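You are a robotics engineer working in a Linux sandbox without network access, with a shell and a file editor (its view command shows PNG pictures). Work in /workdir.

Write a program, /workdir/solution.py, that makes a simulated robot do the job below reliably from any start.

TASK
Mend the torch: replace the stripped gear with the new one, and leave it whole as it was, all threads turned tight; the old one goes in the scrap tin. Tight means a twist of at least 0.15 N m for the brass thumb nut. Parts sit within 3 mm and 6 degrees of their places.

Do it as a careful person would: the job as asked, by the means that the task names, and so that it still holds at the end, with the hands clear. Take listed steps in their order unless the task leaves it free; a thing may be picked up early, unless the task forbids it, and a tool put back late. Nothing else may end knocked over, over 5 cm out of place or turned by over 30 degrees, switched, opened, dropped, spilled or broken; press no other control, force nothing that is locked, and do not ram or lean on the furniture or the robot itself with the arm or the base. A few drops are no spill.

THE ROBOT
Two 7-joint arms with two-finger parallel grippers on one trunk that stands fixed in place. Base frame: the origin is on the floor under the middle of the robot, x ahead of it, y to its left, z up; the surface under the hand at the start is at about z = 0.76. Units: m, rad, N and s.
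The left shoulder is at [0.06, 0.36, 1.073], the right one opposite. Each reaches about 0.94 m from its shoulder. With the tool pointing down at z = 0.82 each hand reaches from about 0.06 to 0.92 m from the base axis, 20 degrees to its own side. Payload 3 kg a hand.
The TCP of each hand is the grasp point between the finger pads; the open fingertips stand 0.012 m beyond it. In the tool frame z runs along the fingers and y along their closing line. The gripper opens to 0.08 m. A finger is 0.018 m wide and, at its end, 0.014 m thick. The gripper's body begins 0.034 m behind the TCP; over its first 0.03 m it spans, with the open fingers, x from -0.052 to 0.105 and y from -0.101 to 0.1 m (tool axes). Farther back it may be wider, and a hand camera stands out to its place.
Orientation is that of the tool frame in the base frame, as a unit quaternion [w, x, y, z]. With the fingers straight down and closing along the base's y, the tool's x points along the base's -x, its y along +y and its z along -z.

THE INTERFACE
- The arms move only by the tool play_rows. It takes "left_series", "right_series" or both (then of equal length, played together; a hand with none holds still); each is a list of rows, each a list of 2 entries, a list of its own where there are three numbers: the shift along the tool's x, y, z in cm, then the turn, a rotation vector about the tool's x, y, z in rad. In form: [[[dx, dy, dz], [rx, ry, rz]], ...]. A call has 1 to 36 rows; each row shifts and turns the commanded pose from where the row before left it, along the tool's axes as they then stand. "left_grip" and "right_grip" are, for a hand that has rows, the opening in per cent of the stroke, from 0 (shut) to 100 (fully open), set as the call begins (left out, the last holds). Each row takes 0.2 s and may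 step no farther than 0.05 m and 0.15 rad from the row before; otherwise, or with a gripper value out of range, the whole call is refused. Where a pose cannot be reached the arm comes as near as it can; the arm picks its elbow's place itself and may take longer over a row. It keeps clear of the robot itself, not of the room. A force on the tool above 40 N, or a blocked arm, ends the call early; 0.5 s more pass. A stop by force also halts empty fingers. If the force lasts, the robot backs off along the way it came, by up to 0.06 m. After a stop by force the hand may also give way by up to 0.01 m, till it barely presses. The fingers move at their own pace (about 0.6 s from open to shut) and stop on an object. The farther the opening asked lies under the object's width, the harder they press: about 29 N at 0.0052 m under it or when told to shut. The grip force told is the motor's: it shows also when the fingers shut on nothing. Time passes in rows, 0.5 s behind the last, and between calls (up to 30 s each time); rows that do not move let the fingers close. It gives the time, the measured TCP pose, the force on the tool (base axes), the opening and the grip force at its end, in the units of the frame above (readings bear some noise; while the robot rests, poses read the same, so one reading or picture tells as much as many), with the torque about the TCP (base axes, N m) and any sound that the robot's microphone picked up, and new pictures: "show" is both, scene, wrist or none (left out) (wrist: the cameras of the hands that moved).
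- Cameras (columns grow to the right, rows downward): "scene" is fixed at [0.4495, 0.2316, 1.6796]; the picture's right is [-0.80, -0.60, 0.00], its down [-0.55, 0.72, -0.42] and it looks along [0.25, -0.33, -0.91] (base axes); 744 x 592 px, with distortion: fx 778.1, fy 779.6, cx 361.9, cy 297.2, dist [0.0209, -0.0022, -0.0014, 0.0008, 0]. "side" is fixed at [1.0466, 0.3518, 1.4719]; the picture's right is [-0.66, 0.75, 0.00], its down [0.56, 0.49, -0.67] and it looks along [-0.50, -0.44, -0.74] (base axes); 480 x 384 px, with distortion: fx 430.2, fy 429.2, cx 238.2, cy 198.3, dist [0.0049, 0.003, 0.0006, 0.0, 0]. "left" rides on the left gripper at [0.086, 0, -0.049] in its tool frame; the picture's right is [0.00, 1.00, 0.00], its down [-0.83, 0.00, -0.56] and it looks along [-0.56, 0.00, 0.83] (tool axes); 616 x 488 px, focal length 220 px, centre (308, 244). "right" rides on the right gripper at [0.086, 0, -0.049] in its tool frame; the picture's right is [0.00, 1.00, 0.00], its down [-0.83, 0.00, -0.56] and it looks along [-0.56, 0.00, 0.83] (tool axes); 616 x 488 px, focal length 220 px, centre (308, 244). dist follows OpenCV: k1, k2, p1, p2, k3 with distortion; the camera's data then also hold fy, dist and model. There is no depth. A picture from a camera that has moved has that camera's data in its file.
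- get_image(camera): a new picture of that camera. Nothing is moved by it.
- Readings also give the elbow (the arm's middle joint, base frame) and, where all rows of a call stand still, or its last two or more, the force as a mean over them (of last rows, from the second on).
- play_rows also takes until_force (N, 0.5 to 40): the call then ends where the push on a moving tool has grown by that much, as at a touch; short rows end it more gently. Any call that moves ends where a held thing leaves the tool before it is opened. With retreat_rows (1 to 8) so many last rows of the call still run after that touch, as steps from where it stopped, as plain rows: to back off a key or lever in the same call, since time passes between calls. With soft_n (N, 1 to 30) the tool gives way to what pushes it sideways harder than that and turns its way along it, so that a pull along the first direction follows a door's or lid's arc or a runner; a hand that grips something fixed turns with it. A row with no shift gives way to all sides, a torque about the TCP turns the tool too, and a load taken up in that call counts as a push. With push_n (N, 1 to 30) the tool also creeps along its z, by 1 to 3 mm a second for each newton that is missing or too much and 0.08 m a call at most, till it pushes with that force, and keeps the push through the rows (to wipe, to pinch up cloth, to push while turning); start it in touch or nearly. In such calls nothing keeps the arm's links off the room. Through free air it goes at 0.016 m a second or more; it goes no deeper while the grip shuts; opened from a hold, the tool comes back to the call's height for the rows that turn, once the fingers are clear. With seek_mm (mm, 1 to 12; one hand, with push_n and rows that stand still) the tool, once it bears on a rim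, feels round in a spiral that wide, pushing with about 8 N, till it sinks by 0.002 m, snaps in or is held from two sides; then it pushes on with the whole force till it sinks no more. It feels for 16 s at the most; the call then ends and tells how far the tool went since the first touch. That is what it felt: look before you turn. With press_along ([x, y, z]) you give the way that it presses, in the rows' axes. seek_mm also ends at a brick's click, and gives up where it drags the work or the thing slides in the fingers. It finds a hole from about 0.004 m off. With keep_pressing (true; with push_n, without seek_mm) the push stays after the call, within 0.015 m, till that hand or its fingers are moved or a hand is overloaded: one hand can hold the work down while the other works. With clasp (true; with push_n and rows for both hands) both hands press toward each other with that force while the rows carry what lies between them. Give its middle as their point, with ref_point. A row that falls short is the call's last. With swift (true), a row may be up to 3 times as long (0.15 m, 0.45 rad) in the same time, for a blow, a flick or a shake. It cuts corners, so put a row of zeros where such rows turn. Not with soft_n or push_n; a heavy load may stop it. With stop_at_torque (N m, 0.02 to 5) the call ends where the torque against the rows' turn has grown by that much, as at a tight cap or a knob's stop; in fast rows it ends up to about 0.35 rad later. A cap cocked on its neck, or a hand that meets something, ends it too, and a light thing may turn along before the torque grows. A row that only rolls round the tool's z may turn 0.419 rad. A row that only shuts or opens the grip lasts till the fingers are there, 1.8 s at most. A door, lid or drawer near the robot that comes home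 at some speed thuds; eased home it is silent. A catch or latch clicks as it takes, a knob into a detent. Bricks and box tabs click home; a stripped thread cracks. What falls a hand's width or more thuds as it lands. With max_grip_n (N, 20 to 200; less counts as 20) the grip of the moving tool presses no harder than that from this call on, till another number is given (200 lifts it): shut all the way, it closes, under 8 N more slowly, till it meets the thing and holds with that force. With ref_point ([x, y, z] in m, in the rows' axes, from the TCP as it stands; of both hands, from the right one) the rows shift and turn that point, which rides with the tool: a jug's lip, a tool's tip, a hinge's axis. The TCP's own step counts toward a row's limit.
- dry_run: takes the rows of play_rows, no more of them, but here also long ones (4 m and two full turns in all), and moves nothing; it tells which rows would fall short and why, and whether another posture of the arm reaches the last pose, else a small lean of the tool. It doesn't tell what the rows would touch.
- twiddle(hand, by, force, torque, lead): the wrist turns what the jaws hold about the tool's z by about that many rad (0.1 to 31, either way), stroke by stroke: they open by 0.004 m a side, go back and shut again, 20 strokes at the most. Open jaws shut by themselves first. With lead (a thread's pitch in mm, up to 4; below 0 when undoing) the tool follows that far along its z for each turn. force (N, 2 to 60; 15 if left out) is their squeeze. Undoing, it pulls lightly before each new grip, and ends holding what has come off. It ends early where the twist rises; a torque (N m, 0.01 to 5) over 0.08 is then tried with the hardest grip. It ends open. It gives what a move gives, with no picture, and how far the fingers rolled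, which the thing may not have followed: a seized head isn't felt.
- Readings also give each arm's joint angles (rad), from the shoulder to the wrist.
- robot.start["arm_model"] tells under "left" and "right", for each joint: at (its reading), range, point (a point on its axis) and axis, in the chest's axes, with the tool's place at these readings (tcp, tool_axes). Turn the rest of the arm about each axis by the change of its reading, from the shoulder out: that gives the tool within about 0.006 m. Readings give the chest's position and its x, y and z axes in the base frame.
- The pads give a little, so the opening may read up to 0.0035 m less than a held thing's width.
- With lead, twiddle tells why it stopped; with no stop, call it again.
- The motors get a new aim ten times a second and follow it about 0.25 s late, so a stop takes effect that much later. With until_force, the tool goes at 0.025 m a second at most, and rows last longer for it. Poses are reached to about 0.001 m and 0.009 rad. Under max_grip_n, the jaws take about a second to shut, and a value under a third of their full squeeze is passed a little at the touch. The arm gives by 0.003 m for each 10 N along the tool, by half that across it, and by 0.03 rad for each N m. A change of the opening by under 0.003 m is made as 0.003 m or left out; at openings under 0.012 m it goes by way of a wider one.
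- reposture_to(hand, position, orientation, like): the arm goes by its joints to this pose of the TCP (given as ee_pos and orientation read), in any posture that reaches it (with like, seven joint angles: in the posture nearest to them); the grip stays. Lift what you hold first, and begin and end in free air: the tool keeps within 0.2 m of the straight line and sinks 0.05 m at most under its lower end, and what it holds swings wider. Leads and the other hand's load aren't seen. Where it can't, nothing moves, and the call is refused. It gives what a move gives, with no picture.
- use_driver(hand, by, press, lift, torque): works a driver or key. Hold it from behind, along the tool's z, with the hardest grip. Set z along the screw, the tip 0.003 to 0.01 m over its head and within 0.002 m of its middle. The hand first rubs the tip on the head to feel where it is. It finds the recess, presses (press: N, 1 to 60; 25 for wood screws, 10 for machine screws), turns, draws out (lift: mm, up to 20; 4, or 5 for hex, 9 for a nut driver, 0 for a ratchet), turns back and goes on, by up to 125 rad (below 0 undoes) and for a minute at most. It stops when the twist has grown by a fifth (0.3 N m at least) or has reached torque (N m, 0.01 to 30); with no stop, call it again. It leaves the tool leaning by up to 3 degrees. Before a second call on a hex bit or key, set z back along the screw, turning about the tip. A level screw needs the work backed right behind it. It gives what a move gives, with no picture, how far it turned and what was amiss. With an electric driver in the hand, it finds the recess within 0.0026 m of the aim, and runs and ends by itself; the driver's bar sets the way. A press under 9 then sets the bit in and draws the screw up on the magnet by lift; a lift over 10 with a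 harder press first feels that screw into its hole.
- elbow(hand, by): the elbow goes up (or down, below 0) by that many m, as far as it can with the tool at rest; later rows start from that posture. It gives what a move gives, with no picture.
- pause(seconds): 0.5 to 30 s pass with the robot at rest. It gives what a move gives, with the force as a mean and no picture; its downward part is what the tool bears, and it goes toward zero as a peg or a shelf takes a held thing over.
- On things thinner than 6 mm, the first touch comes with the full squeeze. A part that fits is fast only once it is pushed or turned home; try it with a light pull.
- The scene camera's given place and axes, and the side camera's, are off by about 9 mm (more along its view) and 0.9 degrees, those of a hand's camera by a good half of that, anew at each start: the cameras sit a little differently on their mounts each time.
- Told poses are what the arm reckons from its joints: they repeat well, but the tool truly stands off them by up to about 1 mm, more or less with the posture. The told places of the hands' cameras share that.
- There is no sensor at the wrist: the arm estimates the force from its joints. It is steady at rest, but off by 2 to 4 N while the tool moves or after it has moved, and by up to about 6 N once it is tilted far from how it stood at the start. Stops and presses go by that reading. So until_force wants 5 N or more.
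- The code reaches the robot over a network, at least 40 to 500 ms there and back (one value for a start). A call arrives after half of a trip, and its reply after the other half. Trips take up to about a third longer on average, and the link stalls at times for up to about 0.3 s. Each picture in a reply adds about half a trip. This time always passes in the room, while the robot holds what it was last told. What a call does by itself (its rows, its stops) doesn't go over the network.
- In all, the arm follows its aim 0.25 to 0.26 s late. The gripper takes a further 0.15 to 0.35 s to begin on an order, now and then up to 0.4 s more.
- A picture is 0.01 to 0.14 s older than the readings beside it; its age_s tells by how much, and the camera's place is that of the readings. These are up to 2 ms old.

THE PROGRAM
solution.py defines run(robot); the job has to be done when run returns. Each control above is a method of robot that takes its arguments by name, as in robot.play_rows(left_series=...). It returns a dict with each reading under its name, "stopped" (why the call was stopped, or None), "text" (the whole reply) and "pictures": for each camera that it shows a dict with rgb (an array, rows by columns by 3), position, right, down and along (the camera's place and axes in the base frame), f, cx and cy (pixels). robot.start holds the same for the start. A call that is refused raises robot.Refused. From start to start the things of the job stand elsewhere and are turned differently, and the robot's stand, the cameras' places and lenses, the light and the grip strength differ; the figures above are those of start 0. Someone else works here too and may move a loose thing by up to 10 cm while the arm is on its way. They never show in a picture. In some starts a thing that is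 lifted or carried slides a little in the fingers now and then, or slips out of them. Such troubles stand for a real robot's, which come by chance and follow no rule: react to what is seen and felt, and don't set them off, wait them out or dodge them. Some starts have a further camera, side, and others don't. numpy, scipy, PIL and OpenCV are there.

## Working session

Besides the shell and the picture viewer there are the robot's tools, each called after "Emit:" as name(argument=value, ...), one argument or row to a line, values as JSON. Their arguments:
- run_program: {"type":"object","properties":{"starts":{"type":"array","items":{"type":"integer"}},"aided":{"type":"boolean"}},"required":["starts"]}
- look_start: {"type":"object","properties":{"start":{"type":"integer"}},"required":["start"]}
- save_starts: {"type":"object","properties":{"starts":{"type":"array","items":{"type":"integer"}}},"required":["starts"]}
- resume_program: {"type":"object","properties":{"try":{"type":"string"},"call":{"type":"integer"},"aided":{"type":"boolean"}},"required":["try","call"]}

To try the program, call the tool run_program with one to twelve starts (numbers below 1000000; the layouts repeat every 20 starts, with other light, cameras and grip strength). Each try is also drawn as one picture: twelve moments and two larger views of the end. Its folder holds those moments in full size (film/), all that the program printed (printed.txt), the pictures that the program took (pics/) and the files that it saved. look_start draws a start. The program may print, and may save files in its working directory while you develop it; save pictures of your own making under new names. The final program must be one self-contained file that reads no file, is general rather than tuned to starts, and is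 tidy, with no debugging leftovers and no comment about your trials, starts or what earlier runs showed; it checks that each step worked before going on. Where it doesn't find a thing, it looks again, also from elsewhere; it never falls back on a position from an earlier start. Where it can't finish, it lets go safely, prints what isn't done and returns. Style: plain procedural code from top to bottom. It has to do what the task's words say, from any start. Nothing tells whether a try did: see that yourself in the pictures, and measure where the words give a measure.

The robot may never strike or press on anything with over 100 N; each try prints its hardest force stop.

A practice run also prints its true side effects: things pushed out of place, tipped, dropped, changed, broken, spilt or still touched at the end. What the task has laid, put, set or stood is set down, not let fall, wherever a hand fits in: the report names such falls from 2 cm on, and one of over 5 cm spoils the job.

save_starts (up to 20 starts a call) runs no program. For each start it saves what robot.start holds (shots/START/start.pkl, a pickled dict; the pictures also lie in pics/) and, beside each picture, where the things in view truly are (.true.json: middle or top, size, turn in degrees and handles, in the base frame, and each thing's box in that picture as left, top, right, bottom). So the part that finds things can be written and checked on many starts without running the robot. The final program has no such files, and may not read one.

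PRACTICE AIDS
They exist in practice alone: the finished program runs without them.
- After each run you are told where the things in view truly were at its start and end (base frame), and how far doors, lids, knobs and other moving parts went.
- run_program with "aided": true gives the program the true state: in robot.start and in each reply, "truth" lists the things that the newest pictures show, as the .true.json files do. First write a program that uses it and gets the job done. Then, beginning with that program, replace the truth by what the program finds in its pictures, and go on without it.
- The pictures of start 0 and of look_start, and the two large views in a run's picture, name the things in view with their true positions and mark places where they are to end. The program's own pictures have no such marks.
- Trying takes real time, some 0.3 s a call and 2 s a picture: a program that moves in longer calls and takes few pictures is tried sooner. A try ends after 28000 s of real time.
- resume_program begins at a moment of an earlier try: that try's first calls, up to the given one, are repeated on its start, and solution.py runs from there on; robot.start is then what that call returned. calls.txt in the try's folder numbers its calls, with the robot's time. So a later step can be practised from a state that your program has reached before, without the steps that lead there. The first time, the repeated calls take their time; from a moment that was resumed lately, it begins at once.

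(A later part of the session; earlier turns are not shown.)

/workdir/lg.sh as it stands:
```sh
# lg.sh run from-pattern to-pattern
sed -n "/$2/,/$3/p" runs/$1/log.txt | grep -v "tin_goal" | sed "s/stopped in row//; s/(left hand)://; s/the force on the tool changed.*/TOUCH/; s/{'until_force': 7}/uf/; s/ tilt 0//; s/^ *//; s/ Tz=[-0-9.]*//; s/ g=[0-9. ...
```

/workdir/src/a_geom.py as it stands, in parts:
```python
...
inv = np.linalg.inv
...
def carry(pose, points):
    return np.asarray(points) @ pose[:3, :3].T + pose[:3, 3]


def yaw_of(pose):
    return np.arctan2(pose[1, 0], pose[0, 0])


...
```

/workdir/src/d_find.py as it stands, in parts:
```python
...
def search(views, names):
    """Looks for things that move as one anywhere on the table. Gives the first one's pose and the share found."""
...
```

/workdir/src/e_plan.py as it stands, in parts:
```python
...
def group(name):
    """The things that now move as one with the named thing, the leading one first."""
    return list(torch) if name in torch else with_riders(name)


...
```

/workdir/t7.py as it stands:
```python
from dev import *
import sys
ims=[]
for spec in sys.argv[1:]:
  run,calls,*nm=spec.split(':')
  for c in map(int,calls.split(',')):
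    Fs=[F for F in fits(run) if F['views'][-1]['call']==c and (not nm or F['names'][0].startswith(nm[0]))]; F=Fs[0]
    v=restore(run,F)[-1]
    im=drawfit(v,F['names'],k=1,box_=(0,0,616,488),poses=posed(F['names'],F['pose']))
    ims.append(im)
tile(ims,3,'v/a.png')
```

```bash
cd /workdir; for r in runs/01[46]_*; do echo "== $r"; python3 - $r <<'E'
import sys,re
L=open(sys.argv[1]+'/log.txt').read().split('\n')
last=None
for i,l in enumerate(L):
    if l.strip().startswith('> find '): last=i
    if l.strip().startswith('< find False'):
        print('  ',i,L[last].strip(),'|',' ; '.join(re.sub(r'd=\[.*?\]|\s+',' ',x)[:95] for x in L[last+1:i] if 'fit@' in x or '< search' in x)[:260])
E
done 2>&1 | cut -c1-270 | awk '/^==/{n=0} {if(n++<4)print}'
```

```text
== runs/014_start1
== runs/014_start13
   576 > find left body |  fit@340 body q=0.06 (631.8 127.3 760.0 y-104.1)   err [-41.6 18.5 -0. ] 19.9 tilt 0 ;  < search [(669.1 117.4 758.4 y-123.2), 0.3434] 21s ;  < search [(666.6 113.3 760.8 y-123.5), 0.9775] 9s
== runs/014_start14
   660 > find right old gear |  fit@356 old gear q=0.39 (870.5 -40.1 760.0 y14.9)   err [-1.5 0.9 -4. ] tilt 0 ;  < search [(1109.6 -47.0 760.0 y0.0), 0.3684] 1s ;  < search [(1116.3 -48.4 760.0 y0.0), 0.4583] 1s ;  < search [(758.0 166.2 760.0 y-0.0), 0.4118] 0s ;  < s
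== runs/014_start2
   324 > find left new gear |  fit@193 new gear q=0.25 (720.6 22.9 760.0 y0.0)   err [ 4.6 -63.1 -0. ] tilt 0 ;  < search [(716.5 87.1 760.0 y0.0), 0.9074] 0s
   606 > find left body |  fit@354 body q=0.07 (640.2 160.8 759.6 y-112.4)   err [-26.5 14.8 -0.4] 11.6 tilt 0 ;  < search [(737.0 412.3 760.3 y-90.7), 0.6548] 21s
   617 > find left body |  fit@356 body q=0.08 (737.4 412.7 760.7 y-103.0)   err [ 66.5 268. 0.7] 21.0 tilt 0 ;  < search [(670.4 476.0 761.0 y90.1), 0.3320] 23s ;  < search [(664.4 149.3 760.5 y-124.1), 0.9331] 7s
== runs/014_start3
   597 > find left body |  fit@358 body q=0.11 (640.4 136.1 759.3 y-92.3)   err [-27.5 7.1 -0.7] 20.7 tilt 0 ;  < search [(666.2 149.4 759.2 y-113.2), 0.4162] 21s ;  < search [(658.9 130.6 760.6 y-112.9), 0.9681] 12s
== runs/014_start4
   437 > find left bridge |  fit@250 body q=0.89 (639.6 38.9 760.0 y-87.3)   err [-0.6 -1.2 -0.2] -0.3 tilt 0
   640 > find left head nut |  fit@374 head nut q=0.04 (642.4 328.8 760.0 y-45.1)   err [-50.6 -19.2 0. ] tilt 0 ;  < search [(692.9 346.9 760.0 y0.0), 1.0000] 0s
== runs/014_start6
   324 > find left new gear |  fit@192 new gear q=0.02 (661.5 -10.6 760.0 y-45.0)   err [22.5 61.4 -0. ] tilt 0 ;  < search [(639.0 -71.0 760.0 y0.0), 0.9355] 0s
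== runs/014_start7
   572 > find left body |  fit@339 body q=0.35 (662.2 273.2 759.6 y-110.6)   err [-1.3 0.4 -0.4] 1.4 tilt 0 ;  < search [(662.6 272.8 760.0 y-111.7), 0.8232] 8s
   982 > find left tin |  fit@650 tin q=0.55 (635.8 112.8 761.7 y85.5)   err [-0.2 5.8 1.7] 0.5 tilt 0 ;  < search [(635.5 108.4 761.7 y85.5), 0.6702] 1s
   991 > find left tin |  fit@652 tin q=0.58 (635.8 112.2 761.6 y85.5)   err [-0.2 5.2 1.6] 0.5 tilt 0 ;  < search [(635.5 108.4 761.6 y85.5), 0.6735] 2s
== runs/014_start8
   396 > find left bridge |  fit@229 body q=0.78 (706.9 275.4 761.3 y-84.7)   err [-0.6 0.3 1.2] 0.3 tilt 0
   618 > find left body |  fit@360 body q=0.14 (721.3 269.6 758.4 y-81.9)   err [-10.5 -1.7 -1.7] 9.1 tilt 0 ;  < search [(727.4 296.3 759.3 y88.8), 0.5035] 23s ;  < search [(728.0 269.6 760.4 y-91.0), 0.9770] 7s
== runs/014_start9
   846 > find right tin |  fit@498 tin q=0.69 (792.6 -48.3 762.0 y75.7)   err [0.6 0.7 2. ] 179.7 tilt 0
   859 > find right tin |  fit@500 tin q=0.59 (792.6 -48.6 761.6 y76.1)   err [0.6 0.4 1.6] -179.9 tilt 0 ;  < search [(792.6 -48.5 761.4 y76.0), 0.5875] 2s ;  < search [(802.6 -51.0 760.3 y75.5), 0.8163] 0s
   884 > find right old gear |  fit@512 old gear q=0.44 (787.1 -50.5 760.0 y-120.0)   err [-1.9 -0.5 -4. ] tilt 0 ;  < search [(805.0 27.2 760.0 y0.0), 0.2162] 0s ;  < search [(1065.6 -291.4 760.0 y-0.0), 0.6316] 0s
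== runs/016_start21
== runs/016_start25
== runs/016_start26
   355 > find left tin |  fit@221 tin q=0.55 (661.1 -155.9 760.2 y59.1)   err [ 5.1 -1.9 0.2] -179.9 tilt 0 ;  < search [(661.1 -155.9 760.2 y59.3), 0.5600] 3s ;  < search [(657.2 -153.6 759.4 y59.0), 0.8889] 1s
   366 > find left tin |  fit@225 tin q=0.55 (661.3 -156.0 760.6 y58.9)   err [ 5.3 -2. 0.6] 179.9 tilt 0 ;  < search [(661.4 -156.0 760.6 y58.9), 0.5510] 3s ;  < search [(656.6 -153.1 759.6 y59.4), 0.8281] 0s
   377 > find left tin |  fit@229 tin q=0.56 (661.2 -156.0 760.4 y59.2)   err [ 5.2 -2. 0.4] -179.8 tilt 0 ;  < search [(661.2 -156.0 760.4 y59.2), 0.5670] 4s ;  < search [(656.3 -153.1 759.5 y58.4), 0.8594] 0s
== runs/016_start30
== runs/016_start31
== runs/016_start32
   210 > find left head nut |  fit@134 head nut q=0.24 (704.0 284.1 760.0 y81.6)   err [-11. 11.1 0. ] tilt 0 ;  < search [(714.2 272.6 760.0 y0.0), 0.9767] 0s
   419 > find left new gear |  fit@256 new gear q=0.09 (651.1 -68.4 760.0 y-74.8)   err [-40.9 -42.4 0. ] tilt 0 ;  < search [(691.3 -25.4 760.0 y-0.0), 0.8426] 0s
== runs/016_start35
   365 > find left bridge |  fit@232 bridge q=1.00 (702.8 170.8 760.2 y-24.0)   err [ 0.8 -0.2 0.2] 0.0 tilt 0
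   394 > find left old gear |  fit@243 old gear q=0.66 (754.7 84.8 760.0 y-88.9)   err [ -1.3 -10.2 -10. ] tilt 15
== runs/016_start36
== runs/016_start37
   539 > find left new gear |  fit@375 new gear q=0.07 (636.2 -88.0 760.0 y-90.1)   err [-87.8 -30. 0. ] tilt 0 ;  < search [(722.5 -56.7 760.0 y-0.0), 0.8796] 1s
== runs/016_start38
== runs/016_start39
== runs/016_start40
```

```bash
cd /workdir; bash lg.sh 016_start35 "> take_old_gear_out" "ck7" 140 | head -50; echo; sed -n '196,214p' runs/016_start32/log.txt | sed 's/^ *//; s/  */ /g; s/ tilt 0//' | cut -c1-140; export OMP_NUM_THREADS=1; python3 t7.py 016_start26:221 016_start35:243,241
```

```text
> take_old_gear_out
> pick old gear
> grasp left old gear
#233 [467] l n=10 0.024 (774.7 144.7 844.3 y-87.7) F=[-0.6, -0.6, 1.9] w=0.0241 
fit@234 body q=0.84 (775.3 135.0 759.8 y-87.7) d=[ 0.1 -0.2 -0.2 -0.2 -2.5 0.7] err [ 0.2 -1. -0.3] 0.3
#235 [469] l n=3 (775.1 143.2 824.0 y-87.7) F=[-0.2, -1.3, 2.1] w=0.0241 
#236 [472] l n=8 uf (775.1 145.7 793.7 y-87.7) F=[0.1, -1.1, 1.7] w=0.0241 
#237 [473] l n=1 0 g20 (775.1 145.7 793.7 y-87.7) F=[0.1, -1.1, 1.6] w=0.0119 
< grasp True 7s
> lift left old gear
#238 [476] l n=12 (774.6 145.6 853.6 y-87.7) F=[-0.3, -0.2, -0.4] w=0.0115 
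look@239 held old gear err [-0.1 -0.5 -0.2] w=0.0115
fit@239 old gear q=0.25 (774.9 144.5 831.9 y-87.7) d=[ 0. 0. 0.1 0. 0.4 -0. ] err [-0.1 -0.5 -0.1] 
< lift True 5s
> park old gear (846.0 -79.3 758.9 y17.2) [arr, arr, arr, arr]
> free_spot left old gear (846.0 -79.3 758.9 y17.2)
< free_spot [0.0100, (722.9 -40.6 760.0 y-90.0)] 0s
> set_down left old gear (722.9 -40.6 760.0 y-90.0)
#240 [479] l n=14 (751.8 64.9 852.9 y-88.9) F=[0.3, 0.0, 2.0] w=0.0066 STOP: 6 the held thing left the tool; the commanded pose is now the m
look@241 held old gear err [ -4.5 -31.3 61.1] tilt 15 w=0.0
#242 [482] l n=1 0.024 (751.6 64.5 853.1 y-88.9) F=[0.5, 0.1, 1.6] w=0.0241 
fit@243 old gear q=0.66 (754.7 84.8 760.0 y-88.9) d=[-21. 3.6 0. 0. -0. -0. ] err [ -1.3 -10.2 -10. ] tilt 15
< set_down False 5s
< take_old_gear_out False 17s
ck7 take_old_gear_out call 243 t=483 real=753

look@130 held head nut err [-0.7 0.8 0.6] w=0.024
fit@130 head nut q=0.44 (705.3 155.8 852.1 y68.3) d=[ 0. -0. -0.5 0.2 0.3 0. ] err [-0.7 0.8 0.1]
< lift True 4s
< unscrew True 239s
> park head nut (705.3 155.8 852.6 y68.3) [arr]
> free_spot left head nut (705.3 155.8 852.6 y68.3)
< free_spot [0.0064, (721.5 372.3 760.0 y90.0)] 1s
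> set_down left head nut (721.5 372.3 760.0 y90.0)
#131 [294] l n=17 (716.6 297.3 869.1 y81.6) F=[-0.4, -2.6, 0.0] Tz=-0.03 w=0.0 g=29.3 STOP: stopped in row 9 (left hand): the held thing lef
look@132 held head nut err [ 0.9 24.4 92.1] w=0.0
#133 [296] l n=1 0.032 (716.6 297.3 868.9 y81.6) F=[-0.5, -2.5, 0.1] Tz=-0.07 w=0.0321 g=0.1 
> find left head nut
fit@134 head nut q=0.24 (704.0 284.1 760.0 y81.6) d=[-14.8 9.8 0. 0. -0. 0. ] err [-11. 11.1 0. ]
> search [view] [head nut]
< search [(714.2 272.6 760.0 y0.0), 0.9767] 0s
< find False 1s
< set_down False 6s
> unscrew tail nut
> grasp left tail nut -1.7721Traceback (most recent call last):
  File "/workdir/t7.py", line 7, in <module>
    Fs=[F for F in fits(run) if F['views'][-1]['call']==c and (not nm or F['names'][0].startswith(nm[0]))]; F=Fs[0]
                                                                                                              ~~^^^
IndexError: list index out of range
```

```bash
cd /workdir; grep -l "left the tool" runs/*/log.txt runs/*/printed.txt; grep -B3 -A2 "left the tool" runs/01[0-5]*/log.txt | cut -c1-200 | head -20;  export OMP_NUM_THREADS=1; python3 t7.py 016_start26:221 016_start35:243 016_start32:134; echo; echo slides; grep -H "look@.*held" runs/01[46]*/log.txt | python3 -c "
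import sys,re
for l in sys.stdin:
    m=re.search(r'err \[(.*?)\] (\S*) ?tilt (\S+)',l)
    if m:
        e=list(map(float,m.group(1).split()))
        if max(map(abs,e))>2.2 or float(m.group(3))>3: print(re.sub(r'\s+',' ',l)[5:130])
" | head -40
```

```text
runs/016_start32/log.txt
runs/016_start35/log.txt

slides
014_start1/log.txt: look@108 held head nut err [ 0.3 -0.3 2.3] tilt 0 w=0.0238 
014_start1/log.txt: look@110 held head nut err [-0.1 -0. 2.4] tilt 1 w=0.0234 
014_start1/log.txt: look@173 held tail nut err [1.3 0.1 2.4] tilt 1 w=0.0238 
014_start1/log.txt: look@265 held cover err [ 1.9 1. 10.2] -0.5 tilt 3 w=0.0133 
014_start1/log.txt: look@267 held cover err [ 3.2 0.3 17.7] -0.1 tilt 7 w=0.0129 
014_start1/log.txt: look@269 held cover err [ 2.7 0.6 17.7] -0.1 tilt 7 w=0.0129 
014_start14/log.txt: look@230 held bridge err [ 0.4 -0.1 5.3] 0.0 tilt 1 w=0.0108 
014_start14/log.txt: look@232 held bridge err [-0.2 0.9 5.4] 0.5 tilt 1 w=0.0108 
014_start3/log.txt: look@216 held bridge err [-0.3 -2.6 -0.1] 0.3 tilt 0 w=0.011 
014_start8/log.txt: look@176 held bridge err [-0.4 -0.5 2.7] -0.1 tilt 1 w=0.0107 
014_start9/log.txt: look@503 held old gear err [ 5. 0.1 11. ] tilt 29 w=0.0109 
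016_start30/log.txt: look@24 held new gear err [ 0.4 2.3 -0.3] tilt 0 w=0.0109 
016_start32/log.txt: look@132 held head nut err [ 0.9 24.4 92.1] tilt 0 w=0.0 
016_start35/log.txt: look@230 held bridge err [14. 1.1 73.6] -10.6 tilt 0 w=0.0 
016_start35/log.txt: look@241 held old gear err [ -4.5 -31.3 61.1] tilt 15 w=0.0 
```

View /workdir/v/a.png

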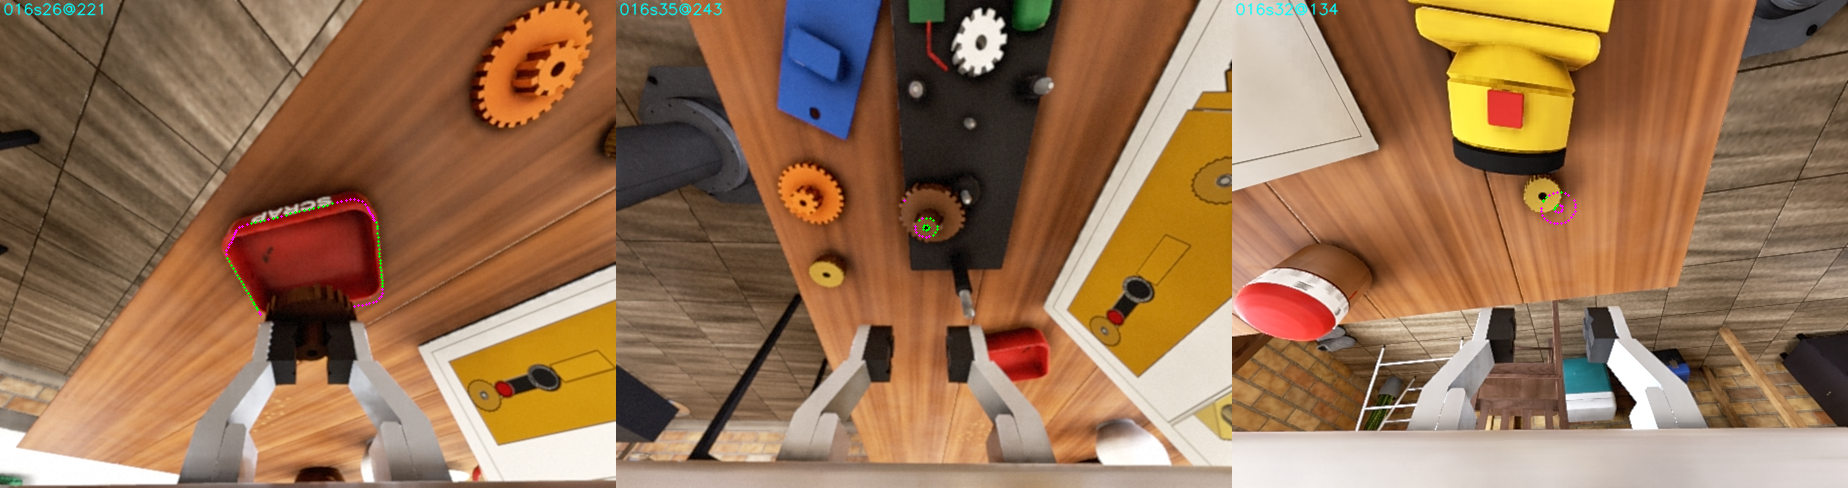

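```bash
cd /workdir; grep -c "the held thing l" runs/01*/log.txt | grep -v ":0"; bash lg.sh 016_start35 "> take_out bridge" "ck6" 170 | tail -14
```

```text
runs/016_start32/log.txt:1
runs/016_start35/log.txt:2
look@228 held bridge err [ 0.3 -0.7 0.5] 0.2 w=0.0109
fit@228 bridge q=0.95 (775.2 159.0 832.9 y-87.9) d=[-0.7 -0. -0.6 -1.3 -3. -0.7] err [ 0.2 -0. -0.1] 0.1
< lift True 4s
> park bridge (775.5 135.2 760.2 y-87.8) [arr, arr, arr]
> free_spot left bridge (775.5 135.2 760.2 y-87.8)
< free_spot [0.0077, (678.5 179.5 760.0 y0.0)] 1s
> set_down left bridge (678.5 179.5 760.0 y0.0)
#229 [460] l n=16 (716.2 171.3 855.0 y-34.4) F=[1.3, 0.4, 2.4] w=0.0 STOP: 9 the held thing left the tool; the commanded pose is now the measured one 
look@230 held bridge err [14. 1.1 73.6] -10.6 w=0.0
#231 [463] l n=1 0.019 (716.3 171.4 854.9 y-34.4) F=[1.1, 0.1, 2.3] w=0.0189 
fit@232 bridge q=1.00 (702.8 170.8 760.2 y-24.0) d=[-10.2 -8.5 0.2 -0.4 0.9 185.2] err [ 0.8 -0.2 0.2] 0.0
< set_down False 6s
< take_out None 19s
ck6 take_out bridge call 232 t=464 real=736
```

```bash
cd /workdir; bash lg.sh 016_start21 "> make_room" "> swing_crank" 130 | grep -v "^#" | head -20; grep "fit@.* body" runs/016_start21/log.txt | sed 's/^ *//; s/  */ /g; s/d=.*//' | awk 'NR%3==1' | head -20; cat mock.py mockall.sh mk.py ed.py
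```

```text
> make_room
> best_torch_place
< best_torch_place (783.2 124.6 760.1 y-92.2) 1s
> bring_near new gear (825.5 -118.5 760.0 y0.0) [arr]
> free_spot right new gear (825.5 -118.5 760.0 y0.0) 0.7854 0.3000 [arr]
< free_spot [0.0100, (727.1 -51.8 760.0 y0.0)] 4s
> grasp right new gear 0.7854 0.3000
fit@20 new gear q=0.89 (822.6 -117.6 760.0 y-0.0) d=[-2.8 0.9 -0. -0. 0.1 -0. ] err [ 0.6 1.4 -0. ] 
< grasp True 18s
> lift right new gear
look@25 held new gear err [0.9 1.2 0.4] w=0.0116
fit@25 new gear q=0.82 (822.8 -116.8 780.1 y0.0) d=[-0. -0. -0.2 0.2 4. -0. ] err [0.8 1.2 0.1] 
< lift True 4s
> set_down right new gear (727.1 -51.8 760.0 y0.0)
look@27 held new gear err [ 0.6 1.2 -0.5] w=0.0116
fit@27 new gear q=0.71 (726.5 -51.8 789.5 y-0.1) d=[-0. -0. -0.1 0.2 -1.2 0. ] err [ 0.5 1.2 -0.5] 
< set_down True 9s
< bring_near True 34s
> slide_torch (783.2 124.6 760.1 y-92.2) 0.0060
> grasp left head nut 1.6090
fit@33 body q=0.94 (811.1 110.4 758.9 y-92.0) 
fit@49 body q=0.97 (784.3 125.0 759.1 y-91.4) 
fit@76 body q=0.71 (786.9 124.5 759.2 y-90.3) 
fit@94 body q=0.76 (787.6 125.3 759.2 y-89.5) 
fit@112 body q=0.73 (789.1 126.3 758.9 y-87.8) 
fit@133 body q=0.82 (789.3 127.2 759.2 y-87.6) 
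"""kinematic mock: perfect vision, checks reach / clearance along every row"""
import sys,glob,pickle,time
src=''.join(open(f).read() for f in sorted(glob.glob('/workdir/src/*.py')))
def trial(W,verbose=False,tag=''):
    G={}; exec(compile(src,'solution','exec'),G); np=G['np']; globals().update({k:G[k] for k in('frame','twist','inv','gap','yaw_of')})
    where,tool,held=G['where'],G['tool'],G['held']; out=[]; wd={'left':.03,'right':.03}; S={'worst':(1,''),'reach':(1,''),'calls':0,'rows':0,'looks':0,'top':0}; stack=[]
    def survey(): where.update(W)
    def play(hand,rows,opening=None,**o):
        S['calls']+=1; S['rows']+=len(rows)
        if opening is not None: wd[hand]=opening
        for sh,tu in rows:
            assert np.linalg.norm(sh)<=5 and (np.linalg.norm(tu)<=.15 or (np.linalg.norm(sh)+abs(tu[0])+abs(tu[1])==0 and abs(tu[2])<=.419)),(sh,tu)
            G['set_tool'](hand,tool[hand]@twist(np.array(sh)/100,tu))
            r=G['spare_reach'](hand,tool[hand]); S['reach']=min(S['reach'],(r,'/'.join(stack)))
            if held[hand]: S['top']=max(S['top'],min(where[n][2,3] for n in held[hand])-.76)
            for n in where:
                if n in held[hand] or n=='table': continue
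                g=gap(tool[hand]@(G['HAND'] if 'travel' in stack or n=='leaflet' else G['HAND'][6:]),G['bulk']([n]))
                if held[hand] and 'travel' in stack: g=min(g,gap(G['bulk'](held[hand]),G['bulk']([n])))
                if n not in G['torch'] or 'travel' in stack or g<.002: S['worst']=min(S['worst'],(g,n+' '+'/'.join(stack)))
        if 'stop_at_torque' in o and abs(rows[0][1][2])<.1: return 'torque'
    def look(hand): S['looks']+=1; return {'opening':wd[hand]}
    def shut_on(hand,name): wd[hand]=G['GRIPS'][name][3]*1e-3; S['calls']+=1; return True
    G.update(survey=survey,play=play,look=look,shut_on=shut_on,width=lambda h:wd[h],note=lambda r:None,fit=lambda v,n,g,*a:(where['body']@G['SEATS'][n[0]] if n[0] in G['torch'] and n[0]!='crank' else where[n[0]],1.),print=lambda *a:out.append(' '.join(map(str,a))))
    G['drags_torch']=lambda nut,angle,most,**o: angle<0 or not o
    pp=lambda T:f"({T[0,3]:.3f},{T[1,3]:.3f},{np.degrees(yaw_of(T)):.0f})"
    def wrapf(n):
        f=G[n]
        def g(*a,**k):
            stack.append(n+''.join(':'+x for x in a if isinstance(x,str))); t=time.time()
            try: r=f(*a,**k)
            finally: stack.pop()
            if n=='free_spot' and 'later_spots' not in stack: out.append(f"{a[0][0]}:{a[1]}{pp(r[1]) if r[1] is not None else None}{r[0]*1e3:.0f}"+(f"/{time.time()-t:.0f}s" if time.time()-t>2 else ''))
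            if n=='best_torch_place': out.append('shift'+str(((r-where['body'])[:2,3]*1e3).round())+'%.0f'%(1e3*min(G['room']('left',p,G['obstacles'](G['torch']+['new gear'])) for p in G['work_poses'](r)[:8])))
            if n=='stroke_limits' and a[0] not in S: S[a[0]]=1; out.append('%.1f'%(r[1]-r[0]))
            if n=='put_in_tin': out.append('TIN %s %.0f'%(a[0][0],1e3*G['tin_goal'](*a)[0]))
            if n=='grasp' and (a[0]=='right' or len(a)>3 and a[3]): out.append(f'[{a[0]} {a[1]} {a[3]}]')
            return r
        G[n]=g
    for n in('travel','free_spot','best_torch_place','stroke_limits','grasp','set_down','insert','unscrew','tighten','lift','slide_torch','swing_crank','bring_near','scrap_old_gear','later_spots','put_in_tin'): wrapf(n)
    tool.update(G['RESTS'])
    class R: start=None; Refused=KeyboardInterrupt
    t=time.time(); G['run'](R)
    print(tag,' '.join(out),f"\n     gap {S['worst'][0]*1e3:.0f} {S['worst'][1]}; reach {S['reach'][0]*1e3:.0f} {S['reach'][1]}; calls {S['calls']} looks {S['looks']} rows {S['rows']} top {S['top']:.3f} {time.time()-t:.0f}s",flush=True)
if __name__=='__main__':
    L=pickle.load(open('layouts.pkl','rb'))
    for s in sys.argv[1:] or L: trial(L[int(s)],tag=str(s))
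export OMP_NUM_THREADS=1; (python3 mock.py 0 1 2 3 4 5 6 7 8 9 > /tmp/m1 2>&1 & python3 mock.py 10 11 12 13 14 15 16 17 18 19 > /tmp/m2 2>&1; wait); cat /tmp/m1 /tmp/m2 | sed 's/l://g; s/0\.\([0-9][0-9][0-9]\)/\1/g; s/ nut//g; s/ gear//g; s/grasp:left://g'
"""mk.py [final] [stop=N] [ck=path] [extra=file]"""
import sys,glob,base64
o=dict(a.split('=') if '=' in a else (a,1) for a in sys.argv[1:])
s=''.join(open(f).read() for f in sorted(glob.glob('/workdir/src/*.py')))
if 'final' not in o:
    if 'extra' in o: s+='\n'+open(o['extra']).read()
    steps=('survey','make_room','swing_crank','take_nuts_off','take_out','take_old_gear_out','mount_part','screw_on','scrap_old_gear','slide_torch')
    s+=f"\n_STOP={o.get('stop',0)}\n_STEPS={steps!r}\n_CK={base64.b64encode(open(o['ck'],'rb').read()) if 'ck' in o else None!r}\n"+open('/workdir/dbg.py').read()
open('/workdir/solution.py','w').write(s)
def sub(f,a,b,n=1):
    f='/workdir/'+f
    s=open(f).read(); assert a in s,(f,a); open(f,'w').write(s.replace(a,b) if n==0 else s.replace(a,b,n))
```

```bash
cd /workdir; export OMP_NUM_THREADS=1; python3 - <<'E'
from dev import *
L=pickle.load(open('layouts.pkl','rb'))
print(list(L[0]))
for s in range(20):
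    names={}
    for f in glob.glob(f'shots/{s}/pics/*.true.json'):
        T=json.load(open(f)); T=T if isinstance(T,list) else T.get('things',T)
        for o in T: names[o['name']]=o
    tb=inv(L[s]['table']); d=(tb@L[s]['leaflet'])[:2,3]
    print(s,'leaf',(d*1e3).round(),'torch',((tb@L[s]['body'])[:2,3]*1e3).round(),round(np.degrees(yaw_of(tb@L[s]['body']))),[ (n,(carry(tb,o['centre'])[:2]*1e3).round().tolist(),o.get('size')) for n,o in names.items() if not any(k in n for k in('torch','gear','nut','bridge','tin','crank','leaflet','table','switch')) and o.get('centre')])
E
```

```text
['table', 'leaflet', 'body', 'old gear', 'bridge', 'cover', 'crank', 'head nut', 'tail nut', 'tin', 'new gear']
0 leaf [ 233. -393.] torch [ 137. -437.] -77 [('dial', [337.0, -77.0], None)]
1 leaf [ 242. -354.] torch [ 127. -391.] -92 []
2 leaf [ 231. -363.] torch [ 101. -385.] -119 [('dial', [335.0, -79.0], None)]
3 leaf [ 215. -443.] torch [ 101. -401.] -102 [('dial', [336.0, -78.0], None), ('kitchen timer', [336.0, -78.0], [0.062, 0.062, 0.034])]
4 leaf [ 210. -346.] torch [ 137. -343.] -93 []
5 leaf [ 215. -357.] torch [ 126. -457.] -69 []
6 leaf [ 241. -451.] torch [ 113. -276.] -103 []
7 leaf [ 226. -356.] torch [ 118. -257.] -107 []
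8 leaf [ 228. -356.] torch [ 126. -255.] -87 []
9 leaf [ 228. -372.] torch [ 134. -421.] -96 []
10 leaf [ 240. -380.] torch [ 126. -268.] -53 []
11 leaf [ 239. -386.] torch [ 144. -370.] -68 [('pepper mill', [437.0, -648.0], [0.056, 0.056, 0.18])]
12 leaf [ 230. -383.] torch [ 102. -303.] -108 [('dial', [337.0, -80.0], None), ('kitchen timer', [337.0, -80.0], [0.062, 0.062, 0.034]), ('pepper mill', [435.0, -650.0], [0.056, 0.056, 0.18])]
13 leaf [ 234. -354.] torch [  95. -360.] -105 [('pepper mill', [436.0, -649.0], [0.056, 0.056, 0.18]), ('salt shaker', [456.0, -569.0], [0.042, 0.042, 0.088])]
14 leaf [ 240. -350.] torch [ 100. -332.] -91 []
15 leaf [ 237. -338.] torch [ 154. -409.] -95 [('pepper mill', [435.0, -640.0], [0.056, 0.056, 0.18])]
16 leaf [ 242. -380.] torch [ 146. -426.] -103 []
17 leaf [ 142. -286.] torch [  73. -375.] -87 [('dial', [341.0, -78.0], None)]
18 leaf [ 236. -493.] torch [ 105. -440.] -114 []
19 leaf [ 207. -447.] torch [ 119. -281.] -96 []
```

```bash
cd /workdir; bash mockall.sh | cut -c1-260
```

```text
0 shift[-21.   0.]25 4.6 head(703,297,60)10 4.6 tail(748,277,0)10 cover(703,217,-30)10 bridge(627,-083,0)10 old(627,-143,-90)4 [right old 0] TIN r 20 Done. 
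     gap 4 crank cover; reach 18 unscrew:tail; calls 330 looks 105 rows 2086 top 111 10s
1 shift[-28.  14.]33 r:new(728,-049,-90)10 [right new 0.3] 4.6 head(745,471,90)7 4.6 tail(790,471,0)7 cover(805,331,180)10 bridge(760,411,-90)10 old(835,431,-120)10 old(728,-049,0)10 [right old -0.7] TIN r 11 Done. 
     gap 4 crank cover; reach -11 scrap_old_gear/put_in_tin:right/traveright; calls 357 looks 113 rows 2414 top 114 19s
2 shift[0. 0.]37 4.6 head(580,380,60)8 4.6 tail(594,-020,60)9 cover(640,360,-120)8 bridge(624,020,-120)10 TIN l 20 Done. 
     gap 4 leaflet new; reach 38 set_down:left:tail/traveleft; calls 313 looks 100 rows 1890 top 092 7s
3 shift[0. 0.]22 4.6 head(564,339,90)7 4.6 tail(639,-041,120)7 cover(639,419,-90)10 bridge(594,-001,-150)8 TIN l 16 Done. 
     gap 4 crank cover; reach 7 set_down:left:tail; calls 313 looks 100 rows 1943 top 092 8s
4 shift[-28.   0.]15 new(639,-132,-90)10 [left new 0.3] 4.6 head(640,328,60)10 4.6 tail(579,-131,60)9 cover(640,248,0)2 bridge(594,-072,-90)7 old(594,-212,-90)10 [right old 0] TIN r 20 Done. 
     gap 4 crank cover; reach 15 set_down:left:old; calls 347 looks 110 rows 2179 top 092 9s
5 shift[-21.   0.]19 4.6 head(703,388,0)10 1.5 tail(580,-112,30)10 cover(657,328,-60)9 bridge(581,068,0)10 TIN l 18 Done. 
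     gap 4 crank cover; reach 20 put_in_tin:left/set_down:left:old/traveleft; calls 495 looks 137 rows 2083 top 092 11s
6 shift[0. 0.]48 4.6 head(628,048,60)10/2s 4.6 tail(703,008,0)9 cover(705,428,180)10 bridge(689,068,-120)10 TIN l 17 Done. 
     gap 4 crank cover; reach 17 put_in_tin:left/set_down:left:old; calls 313 looks 100 rows 1910 top 104 12s
7 shift[0. 0.]17 4.6 head(579,417,-30)10 4.6 tail(714,117,0)8 cover(654,497,180)4 bridge(579,337,0)10 TIN l 20 Done. 
     gap 4 crank cover; reach 28 set_down:left:cover/traveleft; calls 313 looks 100 rows 1919 top 092 10s
8 shift[0. 0.]18 4.6 head(631,496,90)10 4.6 tail(706,056,30)10 cover(706,136,0)8 bridge(631,256,0)10 old(661,-084,-90)10 [right old 0] TIN r 20 Done. 
     gap 4 crank cover; reach 49 traveright; calls 323 looks 103 rows 2021 top 096 10s
9 shift[-14.   0.]20 new(679,-022,180)10 4.6 head(664,278,0)6 4.6 tail(664,-142,0)7 cover(739,378,-120)9 bridge(679,118,180)10 old(694,-082,-90)10 [right old 0] TIN r 8 Done. 
     gap 4 crank cover; reach -7 traveright; calls 339 looks 108 rows 2078 top 092 16s
10 shift[0. 0.]23 new(668,048,150)10 [left new -0.3] 4.6 head(743,408,90)10 0.9 tail(623,088,30)8 cover(683,368,-60)8 bridge(608,148,-30)9 TIN l 8 Done. 
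     gap 4 crank cover; reach 7 put_in_tin:left/set_down:left:old; calls 667 looks 172 rows 2359 top 092 9s
11 shift[-14.   0.]19 new(653,-032,-120)10 [left new -0.3] 4.6 head(578,008,60)9 1.4 tail(593,-052,30)10 cover(668,328,-60)10 bridge(593,068,-30)10 old(653,-132,-60)10 [right old 0] TIN r 20 Done. 
     gap 3 leaflet tighten:tail; reach 26 set_down:left:old; calls 529 looks 146 rows 2262 top 092 9s
12 shift[0. 0.]38 new(629,-051,150)8 [left new 0.3] 4.6 head(733,369,90)6 4.6 tail(614,-131,0)7 cover(703,309,180)6 bridge(734,-031,0)10 TIN l 12 Done. 
     gap 3 tin bring_near:new/new; reach 9 bring_near:new/new/traveleft; calls 322 looks 103 rows 2016 top 092 10s
13 shift[0. 0.]47 4.6 head(640,430,60)10 4.6 tail(594,-030,60)10 cover(655,350,180)10 bridge(699,110,0)9 TIN l 20 Done. 
     gap 4 crank cover; reach 35 put_in_tin:left/set_down:left:old; calls 313 looks 100 rows 1937 top 092 7s
14 shift[0. 0.]55 new(765,080,-60)10 [left new -0.5] 4.6 head(735,520,90)10 4.6 tail(705,060,90)3 cover(795,440,180)10 bridge(765,020,-90)9 old(735,-040,-90)10 [right old -0.7] TIN r 20 Done. 
     gap 4 crank cover; reach 4 set_down:left:tail/traveleft; calls 332 looks 106 rows 2102 top 092 11s
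15 shift[-21.   0.]18 new(680,110,150)8 4.6 head(770,350,-90)10 4.6 tail(665,050,0)7 cover(695,350,-90)10 bridge(680,190,0)10 old(710,-030,-90)10 [right old 0.3] TIN r 13 Done. 
     gap 4 crank cover; reach 22 traveright; calls 339 looks 108 rows 2076 top 092 9s
16 shift[-14.   0.]20 r:new(735,-040,30)10 [right new -0.5] 4.6 head(765,360,60)8 4.6 tail(675,-040,60)9 cover(690,280,-90)9 bridge(675,120,180)10 old(690,-100,-90)10 [right old 0] TIN r 20 Done. 
     gap 4 crank cover; reach 12 traveright; calls 340 looks 108 rows 2147 top 092 10s
17 shift[-35.   0.]16 r:new(635,-072,-90)9 [right new 0] 4.6 head(575,-132,0)10/2s 4.6 tail(575,-192,60)10 cover(589,388,-90)8 bridge(575,-072,0)8 old(635,-152,-90)10 [right old 0] TIN r 20 Done. 
     gap 4 crank cover; reach 18 set_down:left:tail/traveleft; calls 348 looks 110 rows 2224 top 104 12s
18 shift[0. 0.]38 r:new(685,-090,-90)10 [right new 0] 4.6 head(685,170,-30)6 4.6 tail(715,350,60)10 cover(760,290,-120)10 bridge(685,110,0)4 old(715,410,-120)10/2s old(685,-110,0)10 [right old 0] TIN r 14 Done. 
     gap 4 crank cover; reach -2 traveright; calls 342 looks 109 rows 2246 top 114 19s
19 shift[-7.  0.]17 r:new(746,-020,30)10 [right new 0] 4.6 head(716,-080,0)7 4.6 tail(776,020,60)4 cover(791,480,180)3 bridge(731,120,180)9 TIN l 5 Done. 
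     gap 4 crank cover; reach 4 set_down:left:tail; calls 330 looks 105 rows 2055 top 104 12s
```

```bash
cd /workdir; sed -n '1470,1552p' runs/016_start30/log.txt | python3 -c "
import sys,re
out=''
for l in sys.stdin:
    l=l.strip()
    m=re.match(r'#(\d+) .*?n=(\d+) +(\S*) *(\{.*\})? *\(\S+ \S+ (\S+) y(\S+)\) F=\[(.*?)\] Tz=(\S+) w=(\S+) g=(\S+)',l)
    if m: print(out); out=f'{m[1]} {m[3]} z{m[5]} y{m[6]} F[{m[7]}] T{m[8]} w{m[9]} g{m[10]}'
    elif l.startswith('nuts') or 'drags' in l: out+='  '+l
print(out)
"; echo; sed -n '985,1004p' runs/016_start30/log.txt | grep nuts | tr -d '\n' | sed 's/  */ /g'
```

```text
1162  z828.1 y3.9 F[0.7, 1.0, 1.5] T0.0 w0.0238 g34.6  nuts [(2, 818), (347, 818)] body -44.0
1164  z828.1 y-1.7 F[0.5, -0.3, 1.7] T0.07 w0.0238 g34.1  nuts [(2, 818), (341, 818)] body -44.0
1166  z828.1 y-7.3 F[1.0, 0.4, 2.5] T0.15 w0.0238 g34.0  nuts [(2, 818), (335, 818)] body -44.0
1168  z828.1 y-13.2 F[1.2, -0.9, 1.6] T0.21 w0.0238 g33.8  nuts [(2, 818), (330, 818)] body -44.0
1170 0.032 z827.4 y-13.2 F[0.9, 0.8, -1.4] T0.01 w0.0318 g0.0
1171  z837.6 y16.0 F[-0.6, 1.3, -1.2] T0.15 w0.0318 g0.1  nuts [(2, 818), (329, 818)] body -44.0
1173  z827.3 y14.9 F[0.2, 0.9, -1.1] T0.04 w0.0318 g0.1
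1174 0 z827.4 y14.9 F[0.4, 0.6, -1.0] T-0.03 w0.024 g34.3
1175  z827.4 y9.8 F[0.6, 1.0, -1.5] T0.16 w0.024 g34.4  nuts [(2, 818), (324, 818)] body -44.0
1177  z827.4 y4.0 F[0.1, 0.2, -0.9] T0.17 w0.024 g34.2  nuts [(3, 818), (320, 818)] body -45.0
1179  z827.3 y-1.8 F[0.7, 0.0, -0.6] T0.29 w0.024 g34.3  nuts [(3, 818), (319, 818)] body -48.0  < drags_torch True 122s
1181 0.032 z827.5 y-1.9 F[1.1, 0.8, -0.7] T0.15 w0.032 g0.0
1182  z837.9 y15.9 F[0.6, 0.6, -1.8] T0.14 w0.032 g0.0
1184  z827.6 y15.6 F[0.7, 0.9, -0.4] T0.3 w0.032 g0.1
1185 0 z828.0 y15.3 F[-0.2, 0.1, -0.6] T0.41 w0.0233 g33.7  > drags_torch tail nut -0.0600 0.9000
1186  z826.5 y10.0 F[-4.1, 2.1, 16.3] T0.47 w0.0234 g34.1  nuts [(2, 818), (315, 818)] body -49.0
1188  z824.8 y4.4 F[-0.9, -0.3, 16.2] T0.4 w0.0236 g35.1  nuts [(2, 818), (312, 818)] body -49.0
1190  z824.7 y-1.0 F[-2.4, -0.1, 18.1] T0.49 w0.0236 g35.6  nuts [(3, 818), (309, 818)] body -50.0
1192  z824.8 y-7.2 F[-3.4, -0.4, 17.8] T0.46 w0.0239 g36.8  nuts [(3, 818), (308, 818)] body -50.0
1194  z824.8 y-12.7 F[-0.7, -2.1, 18.1] T0.4 w0.024 g37.0  nuts [(3, 818), (307, 818)] body -50.0
1196 0.032 z824.1 y-13.0 F[0.0, 0.0, -1.3] T0.16 w0.032 g0.0
1197  z823.6 y15.9 F[1.7, 0.3, 0.9] T0.16 w0.032 g0.0  nuts [(3, 818), (307, 818)] body -51.0
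1199  z826.7 y13.8 F[0.2, -0.2, -1.5] T-0.01 w0.032 g0.0
1200 0 z827.1 y13.8 F[-0.6, 0.0, -0.8] T0.05 w0.0238 g34.3
1201  z824.7 y8.0 F[-4.0, 2.0, 15.3] T0.02 w0.0234 g32.3  nuts [(3, 818), (307, 818)] body -51.0
1203  z824.6 y3.0 F[-2.2, 1.1, 18.8] T0.4 w0.0232 g31.5  nuts [(3, 818), (307, 818)] body -51.0
1205  z824.7 y-2.6 F[1.3, -1.3, 17.9] T0.54 w0.0233 g32.4  nuts [(3, 818), (305, 818)] body -53.0  < drags_torch True 83s
1207 0.032 z824.6 y-2.7 F[0.7, -0.8, -0.4] T0.23 w0.0323 g0.2
1208  z824.2 y-19.9 F[1.1, -0.4, -2.0] T0.21 w0.0323 g0.0
1210  z827.1 y-19.0 F[0.8, 0.0, -2.5] T0.19 w0.0323 g0.0
1211 0 z826.8 y-19.1 F[0.5, 0.9, -1.9] T0.41 w0.0241 g34.4  > drags_torch tail nut 0.0978 0.2978
1212  z826.6 y-13.4 F[-0.9, 0.6, -1.9] T0.14 w0.0241 g34.0  nuts [(3, 818), (305, 818)] body -48.0
1214  z826.6 y-7.9 F[2.7, 0.4, -1.9] T0.17 w0.0241 g34.1  nuts [(3, 818), (305, 818)] body -43.0
1216  z826.8 y-2.1 F[1.3, 0.8, -1.0] T0.1 w0.024 g33.8  nuts [(3, 818), (306, 818)] body -42.0  < drags_torch True 29s
1218 0.032 z826.8 y-1.9 F[0.3, 0.7, -1.1] T0.17 w0.032 g0.0

 nuts [(43, 818), (230, 767)] body -50.0 nuts [(37, 818), (230, 767)] body -50.0 nuts [(31, 818), (230, 767)] body -50.0 nuts [(26, 818), (230, 767)] body -50.0 nuts [(22, 818), (232, 767)] body -52.0 nuts [(21, 818), (236, 767)] body -56.0
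```

```bash
cd /workdir; python3 - <<'E'
import glob,re
for f in sorted(glob.glob('runs/016*/log.txt')):
    L=open(f).read().split('\n'); out=[]
    for i,l in enumerate(L):
        if '> drags_torch' in l and ' 0.2000' in l:
            seq=[];nut=[]
            for m in L[i+1:]:
                if '< drags_torch' in m: break
                if 'fit@' in m and 'nut q' in m: seq.append(round(float(re.search(r'd=\[(.*?)\]',m)[1].split()[-1])+50))
            out.append((l.split()[2],seq))
    print(f[5:16],out)
E
```

```text
016_start21 [('head', [10, 0, -1, 0, 1, 0]), ('tail', [8, 1])]
016_start25 [('head', [1, 0, 0, 0, 1, 0]), ('tail', [7, -5, 0, 0, 0, 0])]
016_start26 [('head', [-2, 1, 0, -1, 0, 0]), ('tail', [10, 0, -1, 0, 0, 2])]
016_start30 [('head', [4, 0, 0, 0, 0, 0]), ('tail', [4, -1, 0, 0, 0, 0])]
016_start31 [('head', [6, 0, 0, 0, 0, 1]), ('tail', [-1, 12, -9, 0, 0, -1])]
016_start32 [('head', [0, 1, 0, 1, 0, 2]), ('tail', [10, -1, 0, -1, 0, 0])]
016_start35 [('head', [25, 0, -2, 0, 0, 0]), ('tail', [5, 2, 1, 0, 0, 0])]
016_start36 [('head', [7, 0, 0, -1, -1, 0]), ('tail', [8, 0, 0, 1, 0, 0])]
016_start37 [('head', [1, 1, 0, 0, -2, 0]), ('tail', [5, 1, 0, 1, 0, 0])]
016_start38 [('head', [4, 0, -1, 0, 0, 0]), ('tail', [10, 0, 0, 0, 1, 0])]
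016_start39 [('head', [-4, 2, 0, 0, 0, -1]), ('tail', [15, 1, -2, -2, 0, 2])]
016_start40 [('head', [21, 1, 0, -1, 0, 0]), ('tail', [3, 1, 0, 0, 0, 0])]
```

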